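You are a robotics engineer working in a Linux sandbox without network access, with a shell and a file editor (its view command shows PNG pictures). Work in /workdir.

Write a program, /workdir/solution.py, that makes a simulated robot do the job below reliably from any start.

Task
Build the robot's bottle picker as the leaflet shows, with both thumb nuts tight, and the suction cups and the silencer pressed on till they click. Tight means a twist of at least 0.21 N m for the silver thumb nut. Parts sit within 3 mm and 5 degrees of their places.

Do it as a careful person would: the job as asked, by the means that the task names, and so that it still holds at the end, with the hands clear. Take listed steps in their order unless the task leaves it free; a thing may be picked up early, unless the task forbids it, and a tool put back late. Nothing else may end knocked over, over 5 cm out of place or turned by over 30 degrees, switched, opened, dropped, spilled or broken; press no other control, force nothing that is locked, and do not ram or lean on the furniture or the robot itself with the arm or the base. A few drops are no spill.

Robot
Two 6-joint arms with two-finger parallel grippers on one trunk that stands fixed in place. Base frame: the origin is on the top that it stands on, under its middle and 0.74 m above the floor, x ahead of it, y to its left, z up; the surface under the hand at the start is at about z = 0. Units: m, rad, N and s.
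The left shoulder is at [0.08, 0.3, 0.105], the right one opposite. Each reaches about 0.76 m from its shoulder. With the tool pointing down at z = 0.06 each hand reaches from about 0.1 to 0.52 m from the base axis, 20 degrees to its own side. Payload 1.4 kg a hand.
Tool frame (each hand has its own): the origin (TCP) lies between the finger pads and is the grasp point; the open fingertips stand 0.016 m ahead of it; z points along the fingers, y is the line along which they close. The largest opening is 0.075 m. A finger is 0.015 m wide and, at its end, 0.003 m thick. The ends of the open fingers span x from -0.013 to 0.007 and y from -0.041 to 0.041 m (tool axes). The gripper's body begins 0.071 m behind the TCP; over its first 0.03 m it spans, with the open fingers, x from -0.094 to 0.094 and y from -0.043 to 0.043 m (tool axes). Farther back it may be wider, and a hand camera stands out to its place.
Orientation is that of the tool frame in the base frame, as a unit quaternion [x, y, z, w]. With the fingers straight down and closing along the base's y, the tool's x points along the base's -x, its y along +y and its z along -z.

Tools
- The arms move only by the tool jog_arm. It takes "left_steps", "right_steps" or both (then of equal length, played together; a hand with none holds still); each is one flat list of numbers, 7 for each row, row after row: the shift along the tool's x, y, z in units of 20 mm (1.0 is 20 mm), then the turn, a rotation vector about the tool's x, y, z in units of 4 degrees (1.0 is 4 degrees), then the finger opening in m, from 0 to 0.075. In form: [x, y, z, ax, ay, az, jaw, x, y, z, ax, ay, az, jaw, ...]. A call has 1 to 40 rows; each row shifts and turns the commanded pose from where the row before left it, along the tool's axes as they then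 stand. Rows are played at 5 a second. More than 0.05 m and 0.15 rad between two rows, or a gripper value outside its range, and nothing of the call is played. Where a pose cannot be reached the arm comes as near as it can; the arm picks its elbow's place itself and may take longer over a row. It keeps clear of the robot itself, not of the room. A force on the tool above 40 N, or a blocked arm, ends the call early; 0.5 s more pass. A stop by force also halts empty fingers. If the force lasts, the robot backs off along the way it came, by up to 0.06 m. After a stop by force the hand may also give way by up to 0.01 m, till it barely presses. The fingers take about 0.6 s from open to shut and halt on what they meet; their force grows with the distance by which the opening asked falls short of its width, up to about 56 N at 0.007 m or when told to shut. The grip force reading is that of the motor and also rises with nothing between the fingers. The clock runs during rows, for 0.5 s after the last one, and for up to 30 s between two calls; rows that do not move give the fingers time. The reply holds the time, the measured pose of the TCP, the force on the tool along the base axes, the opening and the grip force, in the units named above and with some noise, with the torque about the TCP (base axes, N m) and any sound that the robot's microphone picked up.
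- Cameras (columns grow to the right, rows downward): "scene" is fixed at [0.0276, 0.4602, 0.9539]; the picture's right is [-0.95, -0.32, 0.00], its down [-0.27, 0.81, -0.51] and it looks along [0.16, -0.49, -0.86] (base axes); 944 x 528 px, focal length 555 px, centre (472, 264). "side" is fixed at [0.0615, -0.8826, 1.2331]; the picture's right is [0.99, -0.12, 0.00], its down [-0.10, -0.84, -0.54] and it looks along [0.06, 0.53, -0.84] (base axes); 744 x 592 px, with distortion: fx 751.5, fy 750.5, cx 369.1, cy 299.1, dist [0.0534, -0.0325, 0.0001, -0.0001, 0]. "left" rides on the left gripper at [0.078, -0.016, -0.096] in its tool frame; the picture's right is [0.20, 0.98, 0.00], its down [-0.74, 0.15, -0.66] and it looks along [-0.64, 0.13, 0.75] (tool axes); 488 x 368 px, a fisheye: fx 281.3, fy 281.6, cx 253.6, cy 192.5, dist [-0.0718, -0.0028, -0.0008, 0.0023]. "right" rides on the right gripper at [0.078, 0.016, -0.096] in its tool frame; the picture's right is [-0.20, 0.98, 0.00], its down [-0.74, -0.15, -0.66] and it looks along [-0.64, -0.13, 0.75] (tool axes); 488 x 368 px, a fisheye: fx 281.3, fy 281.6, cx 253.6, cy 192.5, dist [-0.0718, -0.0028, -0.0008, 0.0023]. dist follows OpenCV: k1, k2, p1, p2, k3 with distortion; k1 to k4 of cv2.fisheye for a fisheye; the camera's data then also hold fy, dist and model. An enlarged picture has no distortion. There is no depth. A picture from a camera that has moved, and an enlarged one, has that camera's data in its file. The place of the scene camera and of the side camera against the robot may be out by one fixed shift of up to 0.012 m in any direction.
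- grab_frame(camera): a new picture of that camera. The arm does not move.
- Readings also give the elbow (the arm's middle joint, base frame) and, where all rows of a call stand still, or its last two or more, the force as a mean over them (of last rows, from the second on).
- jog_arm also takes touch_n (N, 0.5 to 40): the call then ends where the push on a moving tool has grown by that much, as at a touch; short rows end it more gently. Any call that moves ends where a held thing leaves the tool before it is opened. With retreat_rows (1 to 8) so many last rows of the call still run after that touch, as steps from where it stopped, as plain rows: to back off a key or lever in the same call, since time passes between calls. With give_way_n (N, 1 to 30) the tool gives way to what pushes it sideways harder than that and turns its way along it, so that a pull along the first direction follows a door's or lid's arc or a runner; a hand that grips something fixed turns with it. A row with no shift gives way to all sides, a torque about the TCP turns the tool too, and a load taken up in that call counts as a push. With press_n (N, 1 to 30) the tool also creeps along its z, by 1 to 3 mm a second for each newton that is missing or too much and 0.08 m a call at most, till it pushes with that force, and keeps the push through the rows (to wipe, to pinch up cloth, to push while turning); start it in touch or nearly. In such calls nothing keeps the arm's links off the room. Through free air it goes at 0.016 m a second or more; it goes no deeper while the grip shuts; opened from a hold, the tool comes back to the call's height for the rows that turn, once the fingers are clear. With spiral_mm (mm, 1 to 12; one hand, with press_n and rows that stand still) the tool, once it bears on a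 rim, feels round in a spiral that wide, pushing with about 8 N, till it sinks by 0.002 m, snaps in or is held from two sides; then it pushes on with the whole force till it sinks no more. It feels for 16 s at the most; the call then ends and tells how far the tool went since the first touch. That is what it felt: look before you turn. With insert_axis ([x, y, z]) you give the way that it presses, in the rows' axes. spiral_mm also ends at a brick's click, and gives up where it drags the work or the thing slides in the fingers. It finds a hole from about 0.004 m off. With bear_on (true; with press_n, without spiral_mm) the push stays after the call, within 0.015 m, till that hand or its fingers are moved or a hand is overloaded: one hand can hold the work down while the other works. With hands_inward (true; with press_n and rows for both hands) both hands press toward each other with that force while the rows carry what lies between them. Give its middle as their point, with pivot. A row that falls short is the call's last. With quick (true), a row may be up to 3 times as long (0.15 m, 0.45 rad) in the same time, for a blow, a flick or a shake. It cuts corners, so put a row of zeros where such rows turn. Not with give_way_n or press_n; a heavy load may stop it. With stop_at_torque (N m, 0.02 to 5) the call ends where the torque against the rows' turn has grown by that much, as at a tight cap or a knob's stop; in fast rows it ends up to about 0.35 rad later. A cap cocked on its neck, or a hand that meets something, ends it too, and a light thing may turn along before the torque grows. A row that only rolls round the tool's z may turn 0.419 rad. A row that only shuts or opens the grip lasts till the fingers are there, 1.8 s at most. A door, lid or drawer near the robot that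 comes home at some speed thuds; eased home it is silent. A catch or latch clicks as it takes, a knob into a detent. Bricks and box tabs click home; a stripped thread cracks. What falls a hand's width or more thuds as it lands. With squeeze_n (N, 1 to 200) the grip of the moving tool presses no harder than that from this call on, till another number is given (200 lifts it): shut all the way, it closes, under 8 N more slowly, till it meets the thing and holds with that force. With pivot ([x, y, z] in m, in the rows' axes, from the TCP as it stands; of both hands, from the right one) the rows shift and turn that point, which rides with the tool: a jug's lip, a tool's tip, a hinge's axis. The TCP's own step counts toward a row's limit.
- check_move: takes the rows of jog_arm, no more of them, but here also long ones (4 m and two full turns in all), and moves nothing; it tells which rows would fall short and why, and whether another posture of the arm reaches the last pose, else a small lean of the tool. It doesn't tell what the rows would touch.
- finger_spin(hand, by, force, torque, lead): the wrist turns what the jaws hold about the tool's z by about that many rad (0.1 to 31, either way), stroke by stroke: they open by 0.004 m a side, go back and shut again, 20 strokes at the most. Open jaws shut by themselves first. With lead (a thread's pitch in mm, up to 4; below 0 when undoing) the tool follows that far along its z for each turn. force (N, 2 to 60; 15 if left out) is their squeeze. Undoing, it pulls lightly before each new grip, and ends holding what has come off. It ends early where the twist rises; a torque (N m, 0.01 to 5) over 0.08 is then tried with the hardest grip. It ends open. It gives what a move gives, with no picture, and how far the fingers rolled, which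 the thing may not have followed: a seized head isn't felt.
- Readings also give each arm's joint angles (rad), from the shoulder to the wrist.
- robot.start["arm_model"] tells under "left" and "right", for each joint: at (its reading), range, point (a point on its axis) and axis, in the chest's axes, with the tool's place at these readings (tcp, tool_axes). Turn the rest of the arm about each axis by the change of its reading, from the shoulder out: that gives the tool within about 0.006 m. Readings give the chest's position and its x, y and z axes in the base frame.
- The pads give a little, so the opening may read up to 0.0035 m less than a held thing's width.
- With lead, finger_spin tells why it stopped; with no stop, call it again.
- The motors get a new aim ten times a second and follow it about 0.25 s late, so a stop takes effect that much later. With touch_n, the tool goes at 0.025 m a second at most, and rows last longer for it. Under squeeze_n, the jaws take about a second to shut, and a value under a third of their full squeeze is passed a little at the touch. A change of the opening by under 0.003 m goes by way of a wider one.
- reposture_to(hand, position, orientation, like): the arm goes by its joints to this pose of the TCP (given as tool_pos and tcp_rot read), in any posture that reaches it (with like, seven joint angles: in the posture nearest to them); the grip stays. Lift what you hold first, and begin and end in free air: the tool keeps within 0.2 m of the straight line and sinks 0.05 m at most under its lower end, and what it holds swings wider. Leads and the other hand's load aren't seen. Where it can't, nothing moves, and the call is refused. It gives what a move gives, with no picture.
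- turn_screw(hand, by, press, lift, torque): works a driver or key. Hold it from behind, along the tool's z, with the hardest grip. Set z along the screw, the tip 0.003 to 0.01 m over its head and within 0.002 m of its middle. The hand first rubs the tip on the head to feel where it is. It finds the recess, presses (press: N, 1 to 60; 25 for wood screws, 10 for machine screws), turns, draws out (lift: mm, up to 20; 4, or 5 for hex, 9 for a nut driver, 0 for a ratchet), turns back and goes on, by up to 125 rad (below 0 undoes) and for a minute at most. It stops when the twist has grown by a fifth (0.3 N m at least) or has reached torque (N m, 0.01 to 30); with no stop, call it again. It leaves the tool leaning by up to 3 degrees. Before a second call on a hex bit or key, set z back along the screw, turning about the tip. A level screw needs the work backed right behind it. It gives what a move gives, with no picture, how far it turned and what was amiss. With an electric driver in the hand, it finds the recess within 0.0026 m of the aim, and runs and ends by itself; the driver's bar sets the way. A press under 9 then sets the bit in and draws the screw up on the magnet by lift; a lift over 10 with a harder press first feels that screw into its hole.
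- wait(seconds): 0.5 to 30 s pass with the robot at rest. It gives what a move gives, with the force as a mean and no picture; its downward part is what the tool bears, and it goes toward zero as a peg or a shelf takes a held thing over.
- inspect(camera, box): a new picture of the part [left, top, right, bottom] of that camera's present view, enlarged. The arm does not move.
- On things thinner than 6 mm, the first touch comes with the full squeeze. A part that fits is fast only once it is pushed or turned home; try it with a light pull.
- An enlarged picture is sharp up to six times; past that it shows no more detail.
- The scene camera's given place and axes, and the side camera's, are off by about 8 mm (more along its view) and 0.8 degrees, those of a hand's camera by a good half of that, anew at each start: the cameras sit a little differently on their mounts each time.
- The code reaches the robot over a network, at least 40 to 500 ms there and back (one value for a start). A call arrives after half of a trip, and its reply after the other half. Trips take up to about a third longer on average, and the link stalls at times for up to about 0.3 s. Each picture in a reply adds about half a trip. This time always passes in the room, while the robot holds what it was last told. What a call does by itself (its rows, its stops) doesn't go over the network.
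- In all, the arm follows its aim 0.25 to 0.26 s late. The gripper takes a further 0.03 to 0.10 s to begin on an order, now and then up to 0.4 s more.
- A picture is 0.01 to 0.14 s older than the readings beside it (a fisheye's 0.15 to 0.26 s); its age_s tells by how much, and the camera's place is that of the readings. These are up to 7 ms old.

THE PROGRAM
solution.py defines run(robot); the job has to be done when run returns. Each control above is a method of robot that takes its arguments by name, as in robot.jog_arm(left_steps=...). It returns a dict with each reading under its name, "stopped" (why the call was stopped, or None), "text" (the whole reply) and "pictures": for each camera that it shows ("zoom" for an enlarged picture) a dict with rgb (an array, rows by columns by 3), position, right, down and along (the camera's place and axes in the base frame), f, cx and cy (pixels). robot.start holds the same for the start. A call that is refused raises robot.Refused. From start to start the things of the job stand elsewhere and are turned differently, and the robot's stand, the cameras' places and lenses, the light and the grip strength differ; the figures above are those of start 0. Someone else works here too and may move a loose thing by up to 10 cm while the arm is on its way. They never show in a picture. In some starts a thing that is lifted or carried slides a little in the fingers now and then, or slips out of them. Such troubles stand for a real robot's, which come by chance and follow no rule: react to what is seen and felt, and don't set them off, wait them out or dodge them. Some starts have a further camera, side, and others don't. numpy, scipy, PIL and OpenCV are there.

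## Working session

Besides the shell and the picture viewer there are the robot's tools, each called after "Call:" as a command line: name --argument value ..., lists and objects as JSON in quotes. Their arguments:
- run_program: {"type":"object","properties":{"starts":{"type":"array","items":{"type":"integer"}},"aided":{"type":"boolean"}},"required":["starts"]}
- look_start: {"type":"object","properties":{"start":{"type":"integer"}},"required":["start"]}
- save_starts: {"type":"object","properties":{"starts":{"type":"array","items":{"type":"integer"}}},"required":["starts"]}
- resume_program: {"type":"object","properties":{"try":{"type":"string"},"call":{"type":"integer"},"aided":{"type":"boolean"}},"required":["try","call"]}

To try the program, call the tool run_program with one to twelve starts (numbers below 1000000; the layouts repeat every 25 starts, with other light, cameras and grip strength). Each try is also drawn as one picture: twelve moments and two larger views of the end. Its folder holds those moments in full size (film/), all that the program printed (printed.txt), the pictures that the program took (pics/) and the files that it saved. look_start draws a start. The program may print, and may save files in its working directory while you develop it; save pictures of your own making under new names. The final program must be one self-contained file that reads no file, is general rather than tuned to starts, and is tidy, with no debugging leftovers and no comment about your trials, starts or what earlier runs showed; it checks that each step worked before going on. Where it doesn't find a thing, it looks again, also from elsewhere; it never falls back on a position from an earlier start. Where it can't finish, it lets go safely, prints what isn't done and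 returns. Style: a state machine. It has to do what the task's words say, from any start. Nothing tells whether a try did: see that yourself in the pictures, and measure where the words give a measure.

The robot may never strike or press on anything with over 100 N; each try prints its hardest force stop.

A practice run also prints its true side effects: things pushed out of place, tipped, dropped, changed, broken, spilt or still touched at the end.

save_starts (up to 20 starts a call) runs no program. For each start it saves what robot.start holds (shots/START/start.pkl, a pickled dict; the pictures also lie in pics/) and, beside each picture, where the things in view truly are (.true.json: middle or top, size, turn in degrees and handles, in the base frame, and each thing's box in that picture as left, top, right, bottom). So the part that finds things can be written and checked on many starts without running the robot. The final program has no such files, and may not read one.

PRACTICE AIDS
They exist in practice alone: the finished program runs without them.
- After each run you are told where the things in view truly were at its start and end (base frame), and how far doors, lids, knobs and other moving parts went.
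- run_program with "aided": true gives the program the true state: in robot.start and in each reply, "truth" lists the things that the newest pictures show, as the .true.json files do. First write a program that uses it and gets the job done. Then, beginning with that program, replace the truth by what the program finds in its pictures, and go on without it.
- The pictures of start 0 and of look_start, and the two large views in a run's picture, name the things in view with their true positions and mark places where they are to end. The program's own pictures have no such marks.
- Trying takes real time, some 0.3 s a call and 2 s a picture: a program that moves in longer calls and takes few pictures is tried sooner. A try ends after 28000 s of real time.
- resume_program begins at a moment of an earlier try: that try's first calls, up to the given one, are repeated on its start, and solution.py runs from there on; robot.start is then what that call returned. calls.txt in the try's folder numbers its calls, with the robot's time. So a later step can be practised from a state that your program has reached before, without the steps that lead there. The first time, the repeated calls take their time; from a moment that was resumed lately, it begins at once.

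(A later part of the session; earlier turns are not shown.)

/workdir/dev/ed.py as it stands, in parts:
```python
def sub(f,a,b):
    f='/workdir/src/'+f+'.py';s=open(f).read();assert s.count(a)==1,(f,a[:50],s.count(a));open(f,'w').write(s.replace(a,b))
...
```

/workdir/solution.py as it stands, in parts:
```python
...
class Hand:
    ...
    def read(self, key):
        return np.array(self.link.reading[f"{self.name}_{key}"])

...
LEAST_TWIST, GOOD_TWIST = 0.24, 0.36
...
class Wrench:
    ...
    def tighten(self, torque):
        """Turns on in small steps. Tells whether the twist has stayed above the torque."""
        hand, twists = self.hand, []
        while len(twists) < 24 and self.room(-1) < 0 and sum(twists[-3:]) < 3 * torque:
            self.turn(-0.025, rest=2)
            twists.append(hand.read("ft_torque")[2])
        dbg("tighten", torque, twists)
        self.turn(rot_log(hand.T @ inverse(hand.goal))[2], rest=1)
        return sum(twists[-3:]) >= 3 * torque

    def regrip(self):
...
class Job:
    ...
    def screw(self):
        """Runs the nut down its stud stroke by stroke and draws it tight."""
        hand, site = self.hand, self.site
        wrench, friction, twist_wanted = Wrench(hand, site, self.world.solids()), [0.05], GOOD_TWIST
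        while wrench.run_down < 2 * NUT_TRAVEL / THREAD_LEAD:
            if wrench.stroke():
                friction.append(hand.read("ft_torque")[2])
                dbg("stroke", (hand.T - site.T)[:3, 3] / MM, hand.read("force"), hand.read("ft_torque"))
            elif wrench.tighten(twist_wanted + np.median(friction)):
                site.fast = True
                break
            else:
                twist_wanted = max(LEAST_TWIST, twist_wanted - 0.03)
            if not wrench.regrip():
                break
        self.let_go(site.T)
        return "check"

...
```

```bash
cd /workdir && cat src/c_vision.py
```

```text
# -------------------------------------------------------------------------------------------- vision

Fit = namedtuple("Fit", "x information count support")
Find = namedtuple("Find", "evidence match shape T")
SIGHT_RANGE = 0.42
SPOT_HEIGHT = 0.014
UPRIGHT = np.cos(14 * DEG)


def sample(image, pixels):
    pixels = np.asarray(pixels, np.float32)
    values = cv2.remap(image, pixels.reshape(len(pixels), -1, 2), None, cv2.INTER_LINEAR,
                       borderMode=cv2.BORDER_REPLICATE)
    return values.reshape(pixels.shape[:-1] + image.shape[2:])


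def pixel_grid(reach, step):
    line = np.arange(-int(reach / step), int(reach / step) + 1) * step
    return np.stack(np.meshgrid(line, line), -1).reshape(-1, 2).astype(np.float32)


class View:
    """A picture with its lens. `given` is the reported camera pose (base frame), `T` the estimated one."""

    def __init__(self, picture):
        self.rgb = picture["rgb"][..., :3]
        self.image = self.rgb.astype(np.float32)
        self.size = np.array(self.rgb.shape[1::-1])
        u, _, vt = np.linalg.svd(np.array([picture["right"], picture["down"], picture["along"]], float).T)
        self.given = self.T = pose(u @ vt, picture["position"])
        self.focal = np.array([picture["f"], picture.get("fy", picture["f"])], float)
        self.centre = np.array([picture["cx"], picture["cy"]]) - 0.5
        self.fisheye = picture.get("model") == "fisheye"
        k = np.zeros(5) if picture.get("dist") is None else np.array(picture["dist"], float)
        self.warp = np.r_[k[3::-1], 1] if self.fisheye else np.r_[k[[4, 1, 0]], 1]
        self.fields = {}

    @property
    def eye(self):
        return self.T[:3, 3]

    def lens(self, points):
        """Pixels of points in the camera frame."""
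        off = np.hypot(points[..., 0], points[..., 1]) + 1e-12
        r = np.arctan2(off, points[..., 2])
        if not self.fisheye:
            r = np.tan(np.minimum(r, 1.5))
        scale = r * np.polyval(self.warp, np.minimum(r * r, 1.5)) / off
        return points[..., :2] * scale[..., None] * self.focal + self.centre

    def pixels(self, points):
        return self.lens(apply(inverse(self.T), points))

    def rays(self, pixels):
        m = (np.asarray(pixels, float) - self.centre) / self.focal
        r = bent = norm(m)
        for _ in range(6):
            r = bent / np.polyval(self.warp, np.minimum(r * r, 1.5))
        a = (r if self.fisheye else np.arctan(r))[..., None]
        return np.concatenate([unit(m) * np.sin(a), np.cos(a)], -1) @ self.T[:3, :3].T

    def on_plane(self, pixels, z):
        rays = self.rays(pixels)
        return self.eye + rays * (z - self.eye[2]) / np.minimum(rays[..., 2:], -1e-3)

    def inside(self, pixels, border=3):
        ok = ((pixels > border) & (pixels < self.size - 1 - border)).all(-1)
        return ok & (norm(pixels - self.centre) < 0.94 * self.focal[0]) if self.fisheye else ok

    def scale(self, point):
        """Pixels per metre at a point."""
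        across = unit(np.cross(point - self.eye, self.T[:3, 1])) * MM
        return norm(self.pixels(point + across) - self.pixels(point)) / MM

    def trace(self, C, edges):
        """Pixels and left-hand normals of edges whose frame has the pose C in the camera."""
        pixels = self.lens(apply(C, edges[:, :3]))
        along = unit(self.lens(apply(C, edges[:, :3] + 1e-5 * edges[:, 3:6])) - pixels)
        return pixels, along[:, ::-1] * (1, -1)

    def field(self, blur):
        """Edge direction as a doubled angle; its length nears 1 where an edge stands out of the grain."""
        if blur not in self.fields:
            smooth = cv2.GaussianBlur(np.sqrt(self.image + 8), (0, 0), blur)
            gx, gy = cv2.Scharr(smooth, -1, 1, 0), cv2.Scharr(smooth, -1, 0, 1)
            xx, yy, xy = (gx * gx).sum(-1), (gy * gy).sum(-1), (gx * gy).sum(-1)
            floor = max(12 * np.percentile((xx + yy)[::3, ::3], 35), 3 / blur ** 2)
            self.fields[blur] = np.dstack([xx - yy, 2 * xy]) / (xx + yy + np.float32(floor))[..., None]
        return self.fields[blur]

    def slide(self, C, edges, offsets, blur):
        """How well the edges match the picture at each pixel offset, from -1 to 1; all directions count alike."""
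        pixels, normals = self.trace(C, edges)
        ok = self.inside(pixels)
        if ok.sum() < 8:
            return np.zeros(len(offsets))
        rarity = ((normals[ok] @ normals[ok].T) ** 16).sum(1) ** -0.8
        nx, ny = (normals[ok].T * np.sqrt(rarity / rarity.mean())).astype(np.float32)
        found = sample(self.field(blur), pixels[ok, None].astype(np.float32) + offsets)
        return ((nx * nx - ny * ny) @ found[..., 0] + 2 * nx * ny @ found[..., 1]) / (ok.sum() + 5)

    def find_edges(self, pixels, normals, colours, reach):
        """Offsets along the normals to the picture's edges, and which of them were found."""
        steps = np.arange(-reach - 1.5, reach + 1.6, 0.5)
        line = pixels[:, None] + steps[:, None] * normals[:, None]
        along = normals[:, None, ::-1] * (1, -1)
        profile = sum(sample(self.image, line + k * along) for k in (-1, 0, 1)) / 3
        change, steps = profile[:, 4:] - profile[:, :-4], steps[2:-2]
        strength = np.where(colours.any(1)[:, None], (change * colours[:, None]).sum(-1), norm(change) / 1.7)
        before, peak, after = strength[:, :-2], strength[:, 1:-1], strength[:, 2:]
        merit = np.sqrt(np.maximum(peak, 0)) * np.exp(-0.5 * (steps[1:-1] / reach) ** 2)
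        merit *= (peak >= before) & (peak >= after) & (peak > 3.5)
        rows, best = np.arange(len(pixels)), merit.argmax(1)
        a, b, c = before[rows, best], peak[rows, best], after[rows, best]
        return steps[best + 1] + 0.25 * (a - c) / np.minimum(a - 2 * b + c, -1e-6), merit[rows, best] > 0

    def fit(self, edges_at, pose_at, sigma, reaches, start=None):
        """Fits parameters with zero-mean priors so that a model's edges lie on the picture's.

        pose_at(x) is the model's pose in the camera and edges_at(x) its visible edges.
        """
        sigma = np.asarray(sigma, float)
        x = np.zeros(len(sigma)) if start is None else np.array(start, float)
        result = Fit(x, np.zeros((len(x), len(x))), 0, 0.0)
        for reach in reaches:
            edges = edges_at(x)
            pixels, normals = self.trace(pose_at(x), edges)
            ok = self.inside(pixels)
            if ok.sum() < 8:
                break
            edges, pixels, normals = edges[ok], pixels[ok], normals[ok]
            offsets, found = self.find_edges(pixels, normals, edges[:, 6:], reach)
            slopes = np.array([((self.lens(apply(pose_at(x + 1e-5 * e), edges[:, :3])) - pixels) * normals).sum(1)
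                               for e in np.eye(len(x))]).T / 1e-5
            step = np.zeros(len(x))
            for width in np.geomspace(reach / 2, max(reach / 6, 0.4), 5):
                weight = found / (1 + ((offsets - slopes @ step) / width) ** 2) / max(width, 0.6) ** 2
                information = slopes.T @ (slopes * weight[:, None])
                step = np.linalg.solve(information + np.diag(sigma ** -2),
                                       slopes.T @ (weight * offsets) - x / sigma ** 2)
            x = x + step
            agree = found & (abs(offsets - slopes @ step) < 0.8)
            result = Fit(x, information, int(agree.sum()), float(agree.mean()))
        return result


def seen_edges(shape, T, eye, solids):
    """A part's edges, in its own frame, that neither it nor the solids hide."""
    edges = shape.edges(apply(inverse(T), eye))
    return edges[~hidden(apply(T, edges[:, :3]), eye, solids)]


def peaks(scores, places, apart, count):
    """Indices of the best scores whose places lie apart from each other."""
    scores, found = np.array(scores, float), []
    while len(found) < count and np.isfinite(scores).any():
        found.append(int(scores.argmax()))
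        scores[norm(places - places[found[-1]]) < apart] = -np.inf
    return found


def locate_camera(view, landmarks, turn, move):
    """Corrects view.T, uncertain by about `turn` and `move`, on landmarks(eye). Returns the fit."""
    guess, starts, reaches = view.T, [np.zeros(6)], (3, 2, 2)
    edges = landmarks(view.eye)
    edges = edges[view.inside(view.pixels(edges[:, :3]))]
    if len(edges) < 20:
        return Fit(starts[0], np.zeros((6, 6)), 0, 0.0)
    distance = np.median(norm(edges[:, :3] - view.eye))
    doubt = 2.5 * view.focal[0] * np.hypot(turn, move / distance)
    if doubt > 3:
        offsets = pixel_grid(min(doubt, 80), 2)
        rolls = np.arange(-round(turn / 0.015), round(turn / 0.015) + 1) * 0.03
        zooms = np.arange(-round(move / distance / 0.03), round(move / distance / 0.03) + 1) * 0.04 * distance
        trials = [twist([0, 0, roll, 0, 0, zoom]) for roll in rolls for zoom in zooms]
        scores = np.array([view.slide(inverse(guess @ trial), edges[::1 + len(edges) // 250], offsets, 2.0)
                           for trial in trials])
        starts = [untwist(trials[scores[:, k].argmax()] @ twist([*(offsets[k] / view.focal)[::-1] * (1, -1), 0, 0, 0, 0]))
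                  for k in peaks(scores.max(0), offsets, 14, min(len(rolls), 8))]
        reaches = (10, 8, 6, 4, 3, 2, 2)[0 if len(rolls) > 1 else 2:]
    fit = max((view.fit(lambda x: landmarks(apply(guess, x[3:])), lambda x: inverse(guess @ twist(x)),
                        [turn] * 3 + [move] * 3, reaches, start) for start in starts),
              key=lambda fit: fit.count * fit.support)
    view.T = guess @ twist(fit.x)
    return fit


def scan(view, edges_from, places, yaws):
    """The likeliest poses, among level ones, of a large thing that shows edges_from(eye)."""
    trials = []
    for yaw in yaws:
        scores = []
        for strip in np.array_split(places, 9):
            T = pose(rot_z(yaw), strip.mean(0))
            edges = edges_from(apply(inverse(T), view.eye))
            edges = place_edges(T, edges[::1 + len(edges) // 200])
            nx, ny = view.trace(inverse(view.T), edges)[1].T
            pixels = view.pixels(edges[:, None, :3] + strip - T[:3, 3])
            found = sample(view.field(1.8), pixels) * view.inside(pixels)[..., None]
            scores.extend(((nx * nx - ny * ny) @ found[..., 0] + 2 * nx * ny @ found[..., 1]) / len(edges))
        trials += [(scores[k], yaw, k) for k in peaks(scores, places, 0.02, 4)]
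    return [pose(rot_z(yaw), places[k]) for _, yaw, k in sorted(trials)[-6:]]


def find_cell(view, landmarks):
    """Looks for the fixture all over the table in a fixed camera's picture. Sets view.T; returns the fit."""
    view.T, results = view.given, []
    for cell in scan(view, landmarks, level_grid((0.15, 0.55), (-0.45, 0.45), 0.005), np.arange(-20, 21, 4) * DEG):
        guess = inverse(cell) @ view.given
        fit = view.fit(lambda x: landmarks(guess[:3, 3]), lambda x: inverse(guess @ twist(x)),
                       [0.015] * 3 + [0.02] * 3, (5, 4, 3, 2, 2))
        results.append((fit, guess @ twist(fit.x)))
    fit, view.T = max(results, key=lambda result: result[0].count)
    return fit


def find_large(view, shape, near, reach):
    """Looks for the leaflet or the keeper plate round a pose. Returns its pose and the fit."""
    x, y, z = near[:3, 3]
    places = level_grid((x - reach, x + reach), (y - reach, y + reach), 0.005, z)
    return max((locate_part(view, shape, T, (0.003, 0.01, 0.03, 0.02, 0.02, 0.002), [], 0.01)
                for T in scan(view, shape.edges, places, rot_log(near)[2] + np.arange(-24, 25, 3) * DEG)),
               key=lambda result: result[1].count)


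def locate_part(view, shape, guess, sigma, solids, search=0.0, axes=np.eye(3)):
    """Fits a part's pose. sigma is its uncertainty as a twist about its middle, along the given axes.

    With a search it is first slid over the picture by up to that many metres. Returns the pose and the fit.
    """
    middle = pose(axes, apply(guess, UP * shape.height / 2))
    camera, scale, body = inverse(view.T), view.scale(middle[:3, 3]), inverse(middle) @ guess

    def pose_at(x):
        return middle @ twist(x) @ body

    def edges_at(x):
        return seen_edges(shape, pose_at(x), view.eye, solids)

    start = np.zeros(6)
    if search:
        loose = np.array(sigma[3:])
        for reach, step, blur in ((search * scale, max(2, search * scale / 30), 2.0), (5, 1, 1.2)):
            offsets = pixel_grid(reach, step)
            offset = offsets[view.slide(camera @ pose_at(start), edges_at(start), offsets, blur).argmax()]
            goal = view.pixels(apply(middle, start[3:])) + offset
            for _ in range(3):
                here = view.pixels(apply(middle, start[3:]))
                slopes = (view.pixels(apply(middle, start[3:] + MM * np.eye(3))) - here).T / MM
                start[3:] += loose * (np.linalg.pinv(slopes * loose) @ (goal - here))
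    fit = view.fit(edges_at, lambda x: camera @ pose_at(x), sigma,
                   [max(2, k * scale * MM) for k in (1.2, 0.8, 0.5, 0.3, 0.3)], start)
    return pose_at(fit.x), fit


def match(view, shape, T, solids, visible=0.3):
    """How well a part at a pose explains the picture: near 1 if it is there, near 0 on the bare table.

    At least the share `visible` of its edges has to be in sight.
    """
    edges = seen_edges(shape, T, view.eye, solids)
    if len(edges) < visible * len(seen_edges(shape, T, view.eye, [])):
        return 0.0
    red, green, _ = sample(view.image, view.pixels(apply(T, 0.8 * edges[:, :3] + 0.1 * UP * shape.height))).T
    if (np.mean(red > 1.6 * green) > 0.35) != (shape is CUP):
        return 0.0
    blur = round(float(np.clip(view.scale(T[:3, 3]) * 0.35 * MM, 0.7, 1.6)), 1)
    return float(view.slide(inverse(view.T) @ T, edges, pixel_grid(0, 1), blur)[0])


def spot(view, solids, decks, marks, least):
    """Points over the decks where something stands out that is no solid and no landmark, the plainest first."""
    columns, rows = (np.arange(1.5, size, 4) for size in view.size)
    pixels = np.stack(np.meshgrid(columns, rows), -1).reshape(-1, 2)
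    strong, spots = (norm(view.field(1.0)) > 0.85).astype(np.uint8), []
    for pixel in view.pixels(marks[:, :3]):
        cv2.circle(strong, pixel.round().astype(int).tolist(), 3, 0, -1)
    for deck in decks:
        ground, places = view.on_plane(pixels, deck.high[2] + MM), deck.top(0.008) + SPOT_HEIGHT * UP
        places = places[view.inside(view.pixels(places), 8) & (norm(places - view.eye) < SIGHT_RANGE)]
        if not len(places):
            continue
        bare = view.inside(pixels) & (deck.distance(ground - 3 * MM * UP) < 0)
        bare[bare] = ~hidden(ground[bare], view.eye, solids)
        bare = cv2.resize(bare.reshape(len(rows), -1).astype(np.uint8), view.rgb.shape[1::-1])
        edge = cv2.erode(bare, np.ones((11, 11), np.uint8)) * strong
        sums = cv2.integral(np.dstack([edge, view.field(1.0) * edge[..., None]])).astype(np.float32)
        centres, half = view.pixels(places) + 0.5, 0.018 * view.focal[0] / norm(places - view.eye)[:, None]
        around = sum(a * b * sample(sums, centres + half * (a, b)) for a in (-1, 1) for b in (-1, 1))
        around /= (2 * half) ** 1.5
        curved = around[:, 0] - norm(around[:, 1:])
        spots += [(curved[k], np.average(places, 0, around[:, 0] ** 2 * (norm(places - places[k]) < 0.03)))
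                  for k in peaks(curved, places, 0.04, 20) if curved[k] > least]
    return [point for _, point in sorted(spots, key=lambda spot: -spot[0])]


def identify(view, point, solids, floor, reach):
    """Which small part most likely stands or lies near a point, on or about a floor, and how."""
    pixel, camera, scale = view.pixels(point), inverse(view.T), view.scale(point)
    blur = max(1, round(scale * 0.7 * MM))
    offsets, best = pixel_grid(reach * scale, 1.2 * blur), Find(0.0, 0.0, None, None)

    def better(shape, guess, handicap=0.0):
        T = refine(view, shape, guess, solids)
        score, middle = match(view, shape, T, solids, 0.55), apply(T, UP * shape.height / 2)
        evidence = (score - handicap - 0.25) * len(seen_edges(shape, T, view.eye, solids)) ** 0.5
        possible = middle[2] > shape.resting(T) - 5 * MM and all(solid.distance(middle) > 0 for solid in solids)
        return Find(evidence, score, shape, T) if possible and evidence > best.evidence else best

    for standing in (True, False):
        for shape in SMALL_PARTS:
            trials, foot = [], shift(z=-shape.height / 2)
            for tilt in [0] if standing else shape.tilts:
                for yaw in np.arange(0, 360 if 0 < tilt < 3 else 1, 6 if shape.height > 0.04 else 15) * DEG:
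                    rotation = rot_z(yaw) @ rot_y(tilt)
                    height = floor + shape.resting(rotation)
                    T = pose(rotation, view.on_plane(pixel, height)) @ foot
                    scores = view.slide(camera @ T, seen_edges(shape, T, view.eye, [])[::2], offsets, blur)
                    trials += [(scores[k], pose(rotation, view.on_plane(pixel + offsets[k], height)) @ foot)
                               for k in peaks(scores, offsets, 4 * blur, 3 if standing else 1)]
            for _, T in sorted(trials, key=lambda trial: -trial[0])[:5]:
                best = better(shape, T, 0.0 if standing else 0.05)
        if best.match > 0.65:
            break
    if best.shape and (floor > 4 * MM or clearance(apply(best.T, best.shape.points), solids) < 4 * MM):
        T, ray = best.T, view.eye - apply(best.T, UP * best.shape.height / 2)
        for rise in (-0.013, -0.006, 0.006, 0.012, 0.018):
            best = better(best.shape, shift(*ray * rise / ray[2]) @ T, 0.04 if T[2, 2] > UPRIGHT else 0.09)
    dbg("identify", point / MM, best.shape and (best.shape.name, round(best.match, 2), apply(best.T, UP * best.shape.height / 2) / MM, int(angle_between(best.T[:3, 2], UP) / DEG)))
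    keep("part", T=view.T, P=best.T, shape=best.shape and best.shape.name, score=best.match, kind="identify", point=point, floor=floor, reach=reach)
    return best


def refine(view, shape, T, solids):
    """The pose of a part at rest, from a close guess."""
    if T[2, 2] > UPRIGHT:
        return locate_part(view, shape, T, (0.02, 0.02, 1e-4, 0.02, 0.02, 0.002), solids)[0]
    for _ in range(2):
        T = locate_part(view, shape, T, (0.12, 0.12, 0.12, 0.02, 0.02, 0.003), solids)[0]
    return T
```

```bash
cd /workdir && cat src/d_hand.py
```

```text
# ---------------------------------------------------------------------------------------------- arms
# Joint angles are base yaw, shoulder, elbow, wrist pitch, wrist tilt and roll; all zero with the upper
# arm upright, the forearm level and the fingers down.

FINGERS_DOWN = np.diag([-1.0, 1.0, -1.0])
LINKS = np.array([(20, 0, 0), (0, 0, 264), (245, 0, 60), (0, 0, -74), (0, 0, 0), (-44, 0, -166.3)]) * MM
JOINTS = ((rot_z, 2), (rot_y, 1), (rot_y, 1), (rot_y, 1), (rot_x, 0), (rot_z, 2))
JOINT_LOW = np.array([-2.55, -1.52, -1.05, -3.09, -1.52, -2.05])
JOINT_HIGH = np.array([2.55, 2.05, 1.47, -0.035, 1.52, 2.05])
LINK_WEIGHTS = np.array([0, 8, 9, 7, 0, 8])
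WIDE_OPEN, EMPTY = 0.075, 0.004
GUARDED_FOOT, SAFE_ROOM = box((-40, 40), (-105, 105), (-105, -40)), 0.017


class Trouble(Exception):
    """A step did not work out."""


def tool_pose(position, yaw=0.0, lean=0.0):
    """Fingers down with the camera behind; a positive lean tips them forward, away from the camera."""
    return pose(rot_z(yaw) @ rot_y(-lean) @ FINGERS_DOWN, position)


def arm_chain(angles):
    """The tool pose, the joint positions (and the TCP) and the joint axes, from the shoulder's base."""
    R, points, axes = np.eye(3), [np.zeros(3)], []
    for (rotation, axis), link, angle in zip(JOINTS, LINKS, angles):
        axes.append(R[:, axis])
        R = R @ rotation(angle)
        points.append(points[-1] + R @ link)
    return pose(R @ FINGERS_DOWN, points[-1]), np.array(points), np.array(axes)


def arm_angles(T):
    """Inverse of arm_chain. A pose that is too far away gives an elbow beyond its limit."""
    R = T[:3, :3] @ FINGERS_DOWN
    wrist = T[:3, 3] - R @ LINKS[5]
    yaw = np.arctan2(wrist[1], wrist[0])
    M = rot_z(-yaw) @ R
    pitch = np.arctan2(M[0, 2], M[2, 2])
    out = np.hypot(wrist[0], wrist[1]) - LINKS[0, 0] - LINKS[3, 2] * np.sin(pitch)
    high = wrist[2] - LINKS[3, 2] * np.cos(pitch)
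    span, upper, fore = np.hypot(out, high), LINKS[1, 2], np.hypot(LINKS[2, 0], LINKS[2, 2])
    at_shoulder = np.arccos(min(1, (upper ** 2 + span ** 2 - fore ** 2) / (2 * upper * span)))
    at_elbow = np.arccos(min(1, max(-1, (upper ** 2 + fore ** 2 - span ** 2) / (2 * upper * fore))))
    shoulder = np.arctan2(out, high) - at_shoulder
    elbow = np.pi - at_elbow - np.arctan2(LINKS[2, 0], LINKS[2, 2])
    return np.array([yaw, shoulder, elbow, pitch - shoulder - elbow,
                     np.arctan2(-M[1, 2], np.hypot(M[1, 0], M[1, 1])), np.arctan2(M[1, 0], M[1, 1])])


def gravity_torques(angles):
    _, points, axes = arm_chain(angles)
    moments = np.cumsum((LINK_WEIGHTS[:, None] * (points[:-1] + points[1:]) / 2)[::-1], 0)[::-1]
    levers = moments - np.cumsum(LINK_WEIGHTS[::-1])[::-1, None] * points[:-1]
    return levers[:, 0] * axes[:, 1] - levers[:, 1] * axes[:, 0]


class ArmModel:
    """Maps an arm's readings to where its hand truly is, learnt from what its camera sees.

    Parameters: joint offsets (6), twist of the base (6), twist of the camera mount (6), joint sag (6).
    At its home angles the TCP is where it is read, which gives the place of the arm's real `foot`.
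    """
    SIGMA = np.r_[0.02, 0.02, 0.03, 0.07, 0.05, 0.05, 0.012, 0.012, 0.02, 0.02, 0.02, 0.01,
                  [0.007] * 3, [0.006] * 3, 1e-6, 0.001, 0.002, 0.005, 0.005, 1e-6]
    SAG = np.array([0, 0.0008, 0.0025, 0.009, 0.004, 0])

    def __init__(self, base, mount, home):
        self.first_base, self.first_mount, self.home, self.foot = base, mount, home, base
        self.sightings, self.mount_sightings = [], []
        self.spread = np.diag(self.SIGMA)
        self.use(np.zeros(len(self.SIGMA)))

    def use(self, x):
        self.x, self.offsets, self.sag = x, x[:6], self.SAG + x[18:]
        self.base, self.mount = self.first_base @ twist(x[6:12]), self.first_mount @ twist(x[12:18])

    def true_angles(self, angles):
        return angles + self.offsets + self.sag * gravity_torques(angles)

    def tool(self, angles):
        return self.base @ arm_chain(self.true_angles(angles))[0]

    def angles(self, T):
        true = arm_angles(inverse(self.base) @ T)
        return true - self.offsets - self.sag * gravity_torques(true - self.offsets)

    def margin(self, T):
        """How far the tightest joint is from its limit at a pose, both as read and in truth."""
        angles = np.array([arm_angles(inverse(self.base) @ T) - self.offsets, arm_angles(inverse(self.foot) @ T)])
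        return min((angles - JOINT_LOW).min(), (JOINT_HIGH - angles).min())

    @staticmethod
    def weights(information, turn, move):
        covariance = np.linalg.inv(information + np.eye(6)) + np.diag([turn ** 2] * 3 + [move ** 2] * 3)
        return np.linalg.cholesky(np.linalg.inv(covariance)).T

    def add_sighting(self, angles, camera, information):
        self.sightings.append((angles, gravity_torques(angles), inverse(camera),
                               self.weights(information, 0.002, 0.5 * MM)))

    def add_mount(self, mount, information):
        self.mount_sightings.append((inverse(mount), self.weights(information, 0.002, 0.3 * MM)))

    def misfits(self):
        return [weights @ untwist(camera @ self.base @ arm_chain(angles + self.offsets + self.sag * load)[0]
                                  @ self.mount) for angles, load, camera, weights in self.sightings]

    def solve(self):
        def residuals(x):
            self.use(x)
            seen = [r / (1 + r @ r / 25) ** 0.35 for r in self.misfits()]
            mounts = [weights @ untwist(mount @ self.mount) for mount, weights in self.mount_sightings]
            return np.concatenate([x / self.SIGMA] + seen + mounts)

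        solution = least_squares(residuals, self.x, x_scale=self.SIGMA, max_nfev=12, ftol=1e-3)
        self.spread = np.linalg.cholesky(np.linalg.inv(solution.jac.T @ solution.jac)).T
        self.use(solution.x)
        level = levelled(self.base)[:3, :3]
        x, y, _ = self.tool(self.home)[:3, 3] - level @ arm_chain(self.home)[0][:3, 3]
        self.foot = pose(level, (x, y, self.first_base[2, 3]))

    def doubt(self, angles):
        """The likely error of the camera's direction and of its place at these readings."""
        x, camera, errors = self.x, inverse(self.tool(angles) @ self.mount), []
        for change in self.spread:
            self.use(x + 0.01 * change)
            errors.append(untwist(camera @ self.tool(angles) @ self.mount) / 0.01)
        self.use(x)
        errors = norm(np.transpose(errors))
        return errors[:3].max(), errors[3:].max()


class Hand:
    """One arm with its gripper and camera. All poses that it takes and gives are true ones."""

    def __init__(self, link, name, base):
        self.link, self.name = link, name
        self.side = 1 if name == "left" else -1
        joints = np.array(link.robot.start["arm_model"][name]["point"])
        self.root = shift(*(np.r_[joints[0, :2], joints[1, 2]] + link.reading["chest position"]).round(3))
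        self.lens = View(link.robot.start["pictures"][name])
        self.model = ArmModel(base @ self.root, inverse(self.read_pose) @ self.lens.given, self.angles)
        self.aim, self.jaw, self.trim = self.read_pose, WIDE_OPEN, np.eye(4)
        self.other, self.held, self.hold = None, None, None
        self.failed_poses = []

    def read(self, key):
        return np.array(self.link.reading[f"{self.name}_{key}"])

    @property
    def read_pose(self):
        return pose(Rotation.from_quat(self.read("tcp_rot")).as_matrix(), self.read("tool_pos"))

    @property
    def angles(self):
        return arm_angles(inverse(self.root) @ self.read_pose)

    @property
    def T(self):
        """The tool's pose: the arm model, trimmed by the last sight of the fixture from nearby."""
        return self.trim @ self.model.tool(self.angles)

    @property
    def goal(self):
        return self.trim @ self.model.tool(arm_angles(inverse(self.root) @ self.aim))

    @property
    def opening(self):
        return float(self.read("width"))

    def as_read(self, T):
        """A true tool pose as the robot would read it."""
        return self.root @ arm_chain(self.model.angles(inverse(self.trim) @ T))[0]

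    def aims(self, path, step):
        """The poses, as the robot reads them, that lead from the present aim along a path in small steps."""
        aims = [self.aim]
        for T in path:
            start, goal = aims[-1], self.as_read(T)
            whole = untwist(inverse(start) @ goal)
            count = int(max(norm(whole[:3]) / 0.145, norm(whole[3:]) / step)) + 1
            aims += [blend(start, goal, (k + 1) / count) for k in range(count)]
        return aims

    def rows(self, aims, jaw):
        changes = [untwist(inverse(a) @ b) for a, b in zip(aims, aims[1:])]
        return {self.name + "_steps": [float(v) for x in changes for v in (*(x[3:] / 0.02), *(x[:3] / (4 * DEG)), jaw)]}

    def may_work_at(self, T, opening, rise):
        """Whether the robot lets the hand come down to a pose. Close to its own body, it is asked."""
        levels = [shift(z=rise * k) @ T for k in (1, 0.5, 0)]
        if all(self.elbow_room(P, gripper_points(opening)) > SAFE_ROOM + 0.012 for P in levels):
            return True
        way = [self.root @ arm_chain(angles)[0] for angles in np.linspace(self.angles, self.model.angles(levels[0]), 5)]
        trials = [self.as_read(shift(*rot_z(a)[0] * 2 * MM) @ P) for P in levels for a in np.arange(4) * np.pi / 2]
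        text = self.link.call("check_move", **self.rows([self.aim] + way + trials, opening))["text"]
        short = re.search(r"fall short: rows? ([\d, ]+)", text)
        return not short or int(re.findall(r"\d+", short[1])[-1]) <= len(way)

    def move(self, *path, jaw=None, step=0.03, rest=0, watch=True, **options):
        """Plays a path, then `rest` still rows. Returns why it was stopped, or an empty string."""
        self.jaw = self.jaw if jaw is None else float(np.clip(jaw, 0, WIDE_OPEN))
        aims, stopped = self.aims(path, step), ""
        aims += aims[-1:] * rest
        while len(aims) > 1 and not stopped:
            stopped, aims = self.play(aims[:41], options), aims[40:]
        if watch and self.held and ("left the tool" in stopped or self.opening < EMPTY):
            raise Trouble(f"the {self.held.shape.name} slipped out of the {self.name} hand")
        return stopped

    def play(self, aims, options):
        """Sends one call's rows, and keeps track of the pose that the robot is told to hold after it."""
        reply = self.link.call("jog_arm", **self.rows(aims, self.jaw), **options)
        stopped, reached, self.aim = reply["stopped"] or "", self.read_pose, aims[-1]
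        if "measured one" in stopped:
            self.aim = reached
        elif "row's line" in stopped:
            self.aim = min((blend(a, b, t) for a, b in zip(aims, aims[1:]) for t in np.linspace(0, 1, 13)),
                           key=lambda T: norm(untwist(inverse(reached) @ T) * (0.1, 0.1, 0.1, 1, 1, 1)))
        elif stopped or "out of reach" in reply["text"]:
            self.halt()
            return stopped or "out of reach"
        return stopped

    def halt(self):
        """Makes the pose that the hand has got to the one that it is told to hold."""
        self.aim = self.read_pose
        with contextlib.suppress(Trouble):
            self.link.call("reposture_to", hand=self.name, position=self.read("tool_pos").tolist(),
                           orientation=self.read("tcp_rot").tolist(), like=self.read("joint angles").tolist())

    def miss(self, T):
        """How far the tool, or the part in it, is from where a pose puts it; height counts less."""
        points = apply(self.hold, self.held.shape.points) if self.held else np.zeros((1, 3))
        return norm((apply(self.T, points) - apply(T, points)) * (1, 1, 0.5)).max()

    def settle(self, T, tolerance, tries=4):
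        """Closes in on a pose in free air, against the friction of the joints."""
        for _ in range(tries):
            if self.miss(T) > tolerance:
                self.aim = self.read_pose
                self.move(T, step=0.008, rest=2)
                dbg("settle", (self.T - T)[:3, 3] / MM, self.miss(T) / MM)

    def feel(self, T, direction=-UP, beyond=0.0, touch=6, enough=2.5 * MM):
        """Goes to a pose, or a little beyond it, till it touches. Returns by how much it stayed short."""
        short = np.inf
        for _ in range(5):
            stopped = self.move(shift(*direction * beyond) @ T, step=0.004, rest=1, touch_n=touch)
            before, short = short, (T - self.T)[:3, 3] @ direction
            dbg("feel", (self.T - T)[:3, 3] / MM, self.read("force"))
            if short < enough or short > before - 1.5 * MM:
                break
            if not stopped:
                self.resync(1)
        return short

    def resync(self, share=0.3):
        """In free air the hand rests near its aim: draws the reckoned aim towards the reading."""
        self.aim = blend(self.aim, self.read_pose, share)

    def look(self, point=None, span=None):
        """A picture of the hand camera: the whole view, or `span` metres round a point enlarged."""
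        self.lens.T = self.T @ self.model.mount
        view = self.link.picture(self.name, self.lens, point, span)
        view.T = self.lens.T
        return view

    def solids(self):
        """The gripper, as it hides things from its own camera."""
        T = self.T
        return [solid.at(T) for solid in gripper_solids(self.opening)]

    def limbs(self, T):
        """Upper arm, forearm, wrist and wrist motor at a tool pose: both ends and the radius of each."""
        _, points, axes = arm_chain(arm_angles(inverse(self.model.foot) @ T))
        shoulder, elbow, wrist, knuckle = apply(self.model.foot, points[1:5])
        across = self.model.foot[:3, :3] @ axes[4]
        return [(shoulder, elbow, 0.05), (elbow, wrist, 0.05), (wrist, knuckle, 0.045),
                (knuckle - 0.04 * across, knuckle + 0.09 * across, 0.038)]

    def body(self, T=None):
        """The whole arm, as it stands in the way of the other one."""
        T = self.T if T is None else T
        solids = [solid.at(T) for solid in gripper_solids(self.opening) + BODY_SOLIDS]
        if self.held:
            solids += [solid.at(T @ self.hold) for solid in self.held.shape.solids]
        return solids + [rod(*limb) for limb in self.limbs(T)]

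    def skin(self, T, tool_points):
        """Points on the tool and on the wrist at a tool pose."""
        return np.vstack([apply(T, tool_points)] + [rims(*limb) for limb in self.limbs(T)[2:]])

    def elbow_room(self, T, tool_points):
        """About how far the tool stays from the feet and the upper arms, which the robot guards."""
        room = 0.03
        for hand in (self, self.other):
            local = inverse(hand.model.foot) @ T
            if norm(local[:2, 3]) < 0.27:
                shoulder, elbow = arm_chain(arm_angles(local) if hand is self else np.zeros(6))[1][1:3]
                points = apply(local, tool_points)
                along = np.clip((points - shoulder) @ (elbow - shoulder) / norm(elbow - shoulder) ** 2, 0, 1)
                from_arm = norm(points - shoulder - along[:, None] * (elbow - shoulder)).min() - 0.043
                room = min(room, from_arm, GUARDED_FOOT.distance(points).min())
        return room

    def misgiving(self, T):
        """A cost for poses like those at which something has gone wrong."""
        changes = [untwist(inverse(T) @ failed) for failed in self.failed_poses if norm((T - failed)[:3, 3]) < 0.025]
        return sum(3.0 if norm(change[:3]) < 0.2 else 0.6 for change in changes)


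class Link:
    """The connection to the robot. Keeps the newest readings, and notes when a part clicks on or pops off."""

    def __init__(self, robot):
        self.robot, self.reading = robot, robot.start
        self.clicked = self.popped = False

    def call(self, name, **arguments):
        try:
            reply = getattr(self.robot, name)(**arguments)
        except self.robot.Refused as refusal:
            raise Trouble(f"{name} was refused: {refusal}") from refusal
        if "left_tool_pos" in reply:
            self.reading = reply
        heard = " ".join(line for line in reply["text"].splitlines() if line.startswith("heard"))
        for sound in re.findall("snap|click|pop", heard):
            self.clicked, self.popped = sound != "pop", sound == "pop"
        return reply

    def picture(self, camera, lens=None, point=None, span=None):
        if point is None:
            return View(self.call("grab_frame", camera=camera)["pictures"][camera])
        half = np.minimum(lens.scale(point) * span / 2, lens.size / 2 - 1)
        middle = np.clip(lens.pixels(point), half, lens.size - half)
        corners = [int(round(v)) for v in (*(middle - half), *(middle + half))]
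        return View(self.call("inspect", camera=camera, box=corners)["pictures"]["zoom"])
```

```bash
cd /workdir && cat dev/build.py dev/ed.py
```

```text
"""build.py [files...]: core + harness + experiment files;  build.py dev: whole program with harness;  build.py final"""
import sys,glob,re,ast
src=sorted(glob.glob('/workdir/src/*.py'));a=sys.argv[1:]
text='\n\n'.join(open(f).read() for f in src)
if a==['final']:
    lines=text.split('\n');drop=set()
    for n in ast.walk(ast.parse(text)):
        if isinstance(n,ast.Expr) and isinstance(n.value,ast.Call) and getattr(n.value.func,'id','') in('dbg','keep','snapshot'):drop|=set(range(n.lineno-1,n.end_lineno))
    out='\n'.join(l for i,l in enumerate(lines) if i not in drop)
else:
    out=text+open('/workdir/dev/devlog.py').read()+''.join('\n'+open('/workdir/'+f).read() for f in a if f.endswith('.py'))+'\n_run=run\ndef run(robot): _run(Logged(robot))\n'
    for r in [x[7:].split(':') for x in a if x.startswith('resume=')]:
        out+='def _run(robot):\n    job=Job(robot);n,state=restore(job,%r,%s,%r);job.run(state)\n'%(r[0],r[1],(r[2:] or [None])[0])
open('/workdir/dev/lib.py','w').write(text+'\nnp.set_printoptions(precision=2,suppress=True,linewidth=200)\ndef dbg(*a):pass\ndef keep(*a,**k):pass\ndef snapshot(*a):pass\n')
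if a!=['lib']:
    G={};code=compile(out,'solution.py','exec');exec(code,G)
    import dis,builtins
    def walk(c):
        for i in dis.get_instructions(c):
            if i.opname=='LOAD_GLOBAL' and i.argval not in G and not hasattr(builtins,i.argval): print('UNDEFINED',i.argval,'in',c.co_name)
        for k in c.co_consts:
            if hasattr(k,'co_code'): walk(k)
    walk(code);open('/workdir/solution.py','w').write(out)
def sub(f,a,b):
    f='/workdir/src/'+f+'.py';s=open(f).read();assert s.count(a)==1,(f,a[:50],s.count(a));open(f,'w').write(s.replace(a,b))
def between(f,a,b,new):
    f='/workdir/src/'+f+'.py';s=open(f).read();assert s.count(a)==1,(f,a,s.count(a));i=s.index(a);j=s.index(b,i+1) if b else len(s);open(f,'w').write(s[:i]+new+s[j:])
```

```bash
cd /workdir && cat exp/drops.py; cat dev/show.py; cat dev/seg.sh dev/states.sh; ls dev exp; ls runs | tail -30; df -h /workdir | tail -1
```

```text
_P={'keeper':1.0,'small':0.3}
_rng=[];_co=close_on;_play=Hand.play;_due={}
def close_on(hand,part,P,grip):
    _co(hand,part,P,grip)
    if not _rng:_rng.append(np.random.default_rng(int(abs(hand.T[0,3])*1e7)))
    r=_rng[0];_due.clear()
    if part.middle[2]<.05 and r.random()<(_P['keeper'] if part.shape is KEEPER else _P['small']):
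        _due[hand.name]=r.uniform(.4,1.1) if part.shape is KEEPER else r.uniform(.3,1.05)
        if part.shape is KEEPER:_P['keeper']=0
def _p(self,aims,options):
    if self.held and self.name in _due and len(aims)>6:
        f=_due.pop(self.name);k=min(len(aims)-1,max(2,int(f*len(aims))));a=(aims+aims[-1:]*2)[:k+3]
        rows=self.rows(a,0)[self.name+'_steps'];rows[-1]=rows[-8]=min(.075,self.opening+.014)
        self.link.call('jog_arm',**{self.name+'_steps':rows+[0,0,0,0,0,0,rows[-1]]*2+[0.]*21});self.aim=a[-1]
        dbg('FORCED DROP',self.held.shape.name,f,self.T[:3,3]/MM);return 'the held thing left the tool'
    return _play(self,aims,options)
Hand.play=_p
"""show.py run cols scale calls...: pictures of those calls with the fits drawn in"""
from off import *
def show(run,calls,k=1):
    K=load(run,'keep.pkl') if os.path.exists(f'/workdir/runs/{run}/keep.pkl') else [];L=load(run);fs=files(run)
    idx=[n for n,name,*_ in L if name in('grab_frame','inspect')];S={s.name:s for s in(STEM,CUP,NUT,SILENCER,KEEPER)};ims=[]
    for c in calls:
        c=max(n for n in idx if n<=c);v=view(fs[idx.index(c)]);items=[]
        for n,tag,kw in K:
            if n==c and tag=="part" and kw["shape"]:
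                v.T=kw['T'];items.append((place_edges(kw['P'],seen_edges(S[kw['shape']],kw['P'],v.eye,[])),(0,255,0)))
            if n==c and tag=='view' and 'edges' in kw:
                v.T=kw['T'];items.append((kw['edges'],(255,0,255)))
        ims.append(draw(v,items,k))
    return ims
if __name__=='__main__':
    ims=[];lab=[]
    for a in sys.argv[3:]:
        if '_' in a: run=a
        else: ims+=show(run,[int(a)]);lab.append(run+' '+a)
    sheet(ims,'/workdir/pics/m1.png',int(sys.argv[1]),lab,float(sys.argv[2]))
#!/bin/bash
# seg.sh RUN from to
awk -v a=$2 -v b=$3 '{n=substr($1,2)+0} n>=a&&n<=b' /workdir/runs/$1/dbg.txt | sed 's/np.float64(\([-0-9.]*\))/\1/g; s/the commanded pose is now the measured one/CMD=MEAS/' | cut -c1-${4:-300}
#!/bin/bash
grep -E "STATE|TROUBLE" /workdir/runs/$1/dbg.txt | grep -v choose | awk '{n=substr($1,2)+0; if($2=="TROUBLE")printf "!"; else printf " %d:%s",n,substr($3,1,5)} END{print ""}'
dev:
acc.py
base0.py
build.py
cam0.py
cmd.py
devlog.py
ed.py
fit0.py
fixed_T.pkl
guardev.py
lathe0.py
lib.py
mock.py
mock2.sh
mont.py
off.py
old
replay.py
seatev.py
seg.sh
show.py
slipev.py
states.sh
sv.py
t1.py
t10.py
t11.py
t12.py
t13.py
t14.py
t15.py
t16.py
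t17.py
t18.py
t2.py
t3.py
t4.py
t5.py
t6.py
t7.py
t8.py
t9.py
tr.py
zlog.py

exp:
common.py
drops.py
e1.py
e2.py
e3.py
e4.py
e5.py
e6.py
guard.py
guard2.py
pop.py
sync.py
014_start6
014_start7
014_start8
014_start9
015_start9
016_start25
016_start27
016_start29
016_start3
016_start30
016_start32
016_start34
016_start35
016_start36
016_start6
016_start8
016_start9
017_start36
018_start36
019_start36
020_start50
020_start51
020_start53
020_start54
020_start55
020_start56
020_start57
020_start58
020_start60
020_start61
/dev/vda        252G  4.3G   77G   6% /
```

```bash
cd /workdir && python3 - <<'E'
exec(open('/workdir/dev/ed.py').read())
sub('g_job','''        """Turns on in small steps. Tells whether the twist has stayed above the torque."""''','''        """Turns on in small steps till the twist stays above a torque. Returns the twist that it got to."""''')
sub('g_job','''        return sum(twists[-3:]) >= 3 * torque
''','''        return sum(twists[-3:]) / 3
''')
sub('g_job','''            elif wrench.tighten(twist_wanted + np.median(friction)):
                site.fast = True
                break
            else:
                twist_wanted = max(LEAST_TWIST, twist_wanted - 0.03)
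''','''            else:
                reached = wrench.tighten(twist_wanted + np.median(friction)) - np.median(friction)
                if reached >= twist_wanted:
                    print(f"The {site.name} is tight at {reached:.2f} N m.")
                    site.fast = True
                    break
                twist_wanted = max(LEAST_TWIST, twist_wanted - 0.03)
''')
E
python3 dev/build.py final && wc solution.py && grep -n "dbg\|keep(\|snapshot" solution.py | head
```

```text
 2052 12520 98879 solution.py
```

Call:
run_program --starts '[76]'

```text
start 76: the program ran to its end; ended at 1074 s after 593 calls; force stops 0; side effects: none; picture: runs/021_start76/film.png
truly, at the start (base frame, m): cup stem middle [0.443, 0.08, 0.027], turned 155.0 degrees; cup stem middle [0.105, 0.092, 0.027], turned -144.0 degrees; cup stem middle [0.127, 0.167, 0.027], turned 67.0 degrees; cup stem middle [0.227, 0.255, 0.027], turned 61.0 degrees; cup stem middle [0.234, 0.332, 0.027], turned -103.0 degrees; cup stem middle [0.116, 0.005, 0.027], turned -144.0 degrees; keeper plate middle [0.23, -0.15, 0.016], turned -90.0 degrees; suction cup middle [0.115, -0.611, 0.014], turned -103.0 degrees; suction cup middle [0.201, -0.392, 0.014], turned 110.0 degrees; suction cup middle [0.431, -0.591, 0.014], turned -113.0 degrees; suction cup middle [0.434, -0.22, 0.014], turned 91.0 degrees; suction cup middle [0.315, -0.626, 0.014], turned 157.0 degrees; suction cup middle [0.41, -0.447, 0.014], turned -140.0 degrees; silver thumb nut middle [0.398, -0.02, 0.008], turned 92.0 degrees; silver thumb nut middle [0.438, -0.344, 0.008], turned 111.0 degrees; exhaust silencer middle [0.179, -0.187, 0.026], turned 21.0 degrees
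truly, at the end (base frame, m): cup stem middle [0.335, -0.125, 0.059], turned 125.0 degrees; cup stem middle [0.335, -0.225, 0.059], turned 96.0 degrees; cup stem middle [0.335, -0.175, 0.059], turned 97.0 degrees; cup stem middle [0.335, -0.075, 0.059], turned -28.0 degrees; cup stem middle [0.335, -0.025, 0.059], turned -14.0 degrees; cup stem middle [0.335, -0.276, 0.059], turned 169.0 degrees; keeper plate middle [0.335, -0.151, 0.053], turned -90.0 degrees; suction cup middle [0.335, -0.276, 0.091], turned -88.0 degrees; suction cup middle [0.335, -0.075, 0.091], turned -160.0 degrees; suction cup middle [0.335, -0.125, 0.091], turned 141.0 degrees; suction cup middle [0.335, -0.025, 0.091], turned -75.0 degrees; suction cup middle [0.335, -0.225, 0.091], turned -8.0 degrees; suction cup middle [0.335, -0.175, 0.091], turned -50.0 degrees; silver thumb nut middle [0.335, 0.025, 0.065], turned -77.0 degrees; silver thumb nut middle [0.335, -0.325, 0.065], turned 91.0 degrees; exhaust silencer middle [0.395, -0.15, 0.06], turned 36.0 degrees
The thumb nut at y = -175 mm is tight at 0.38 N m.
The thumb nut at y = 175 mm is tight at 0.38 N m.
The bottle picker is built.
```

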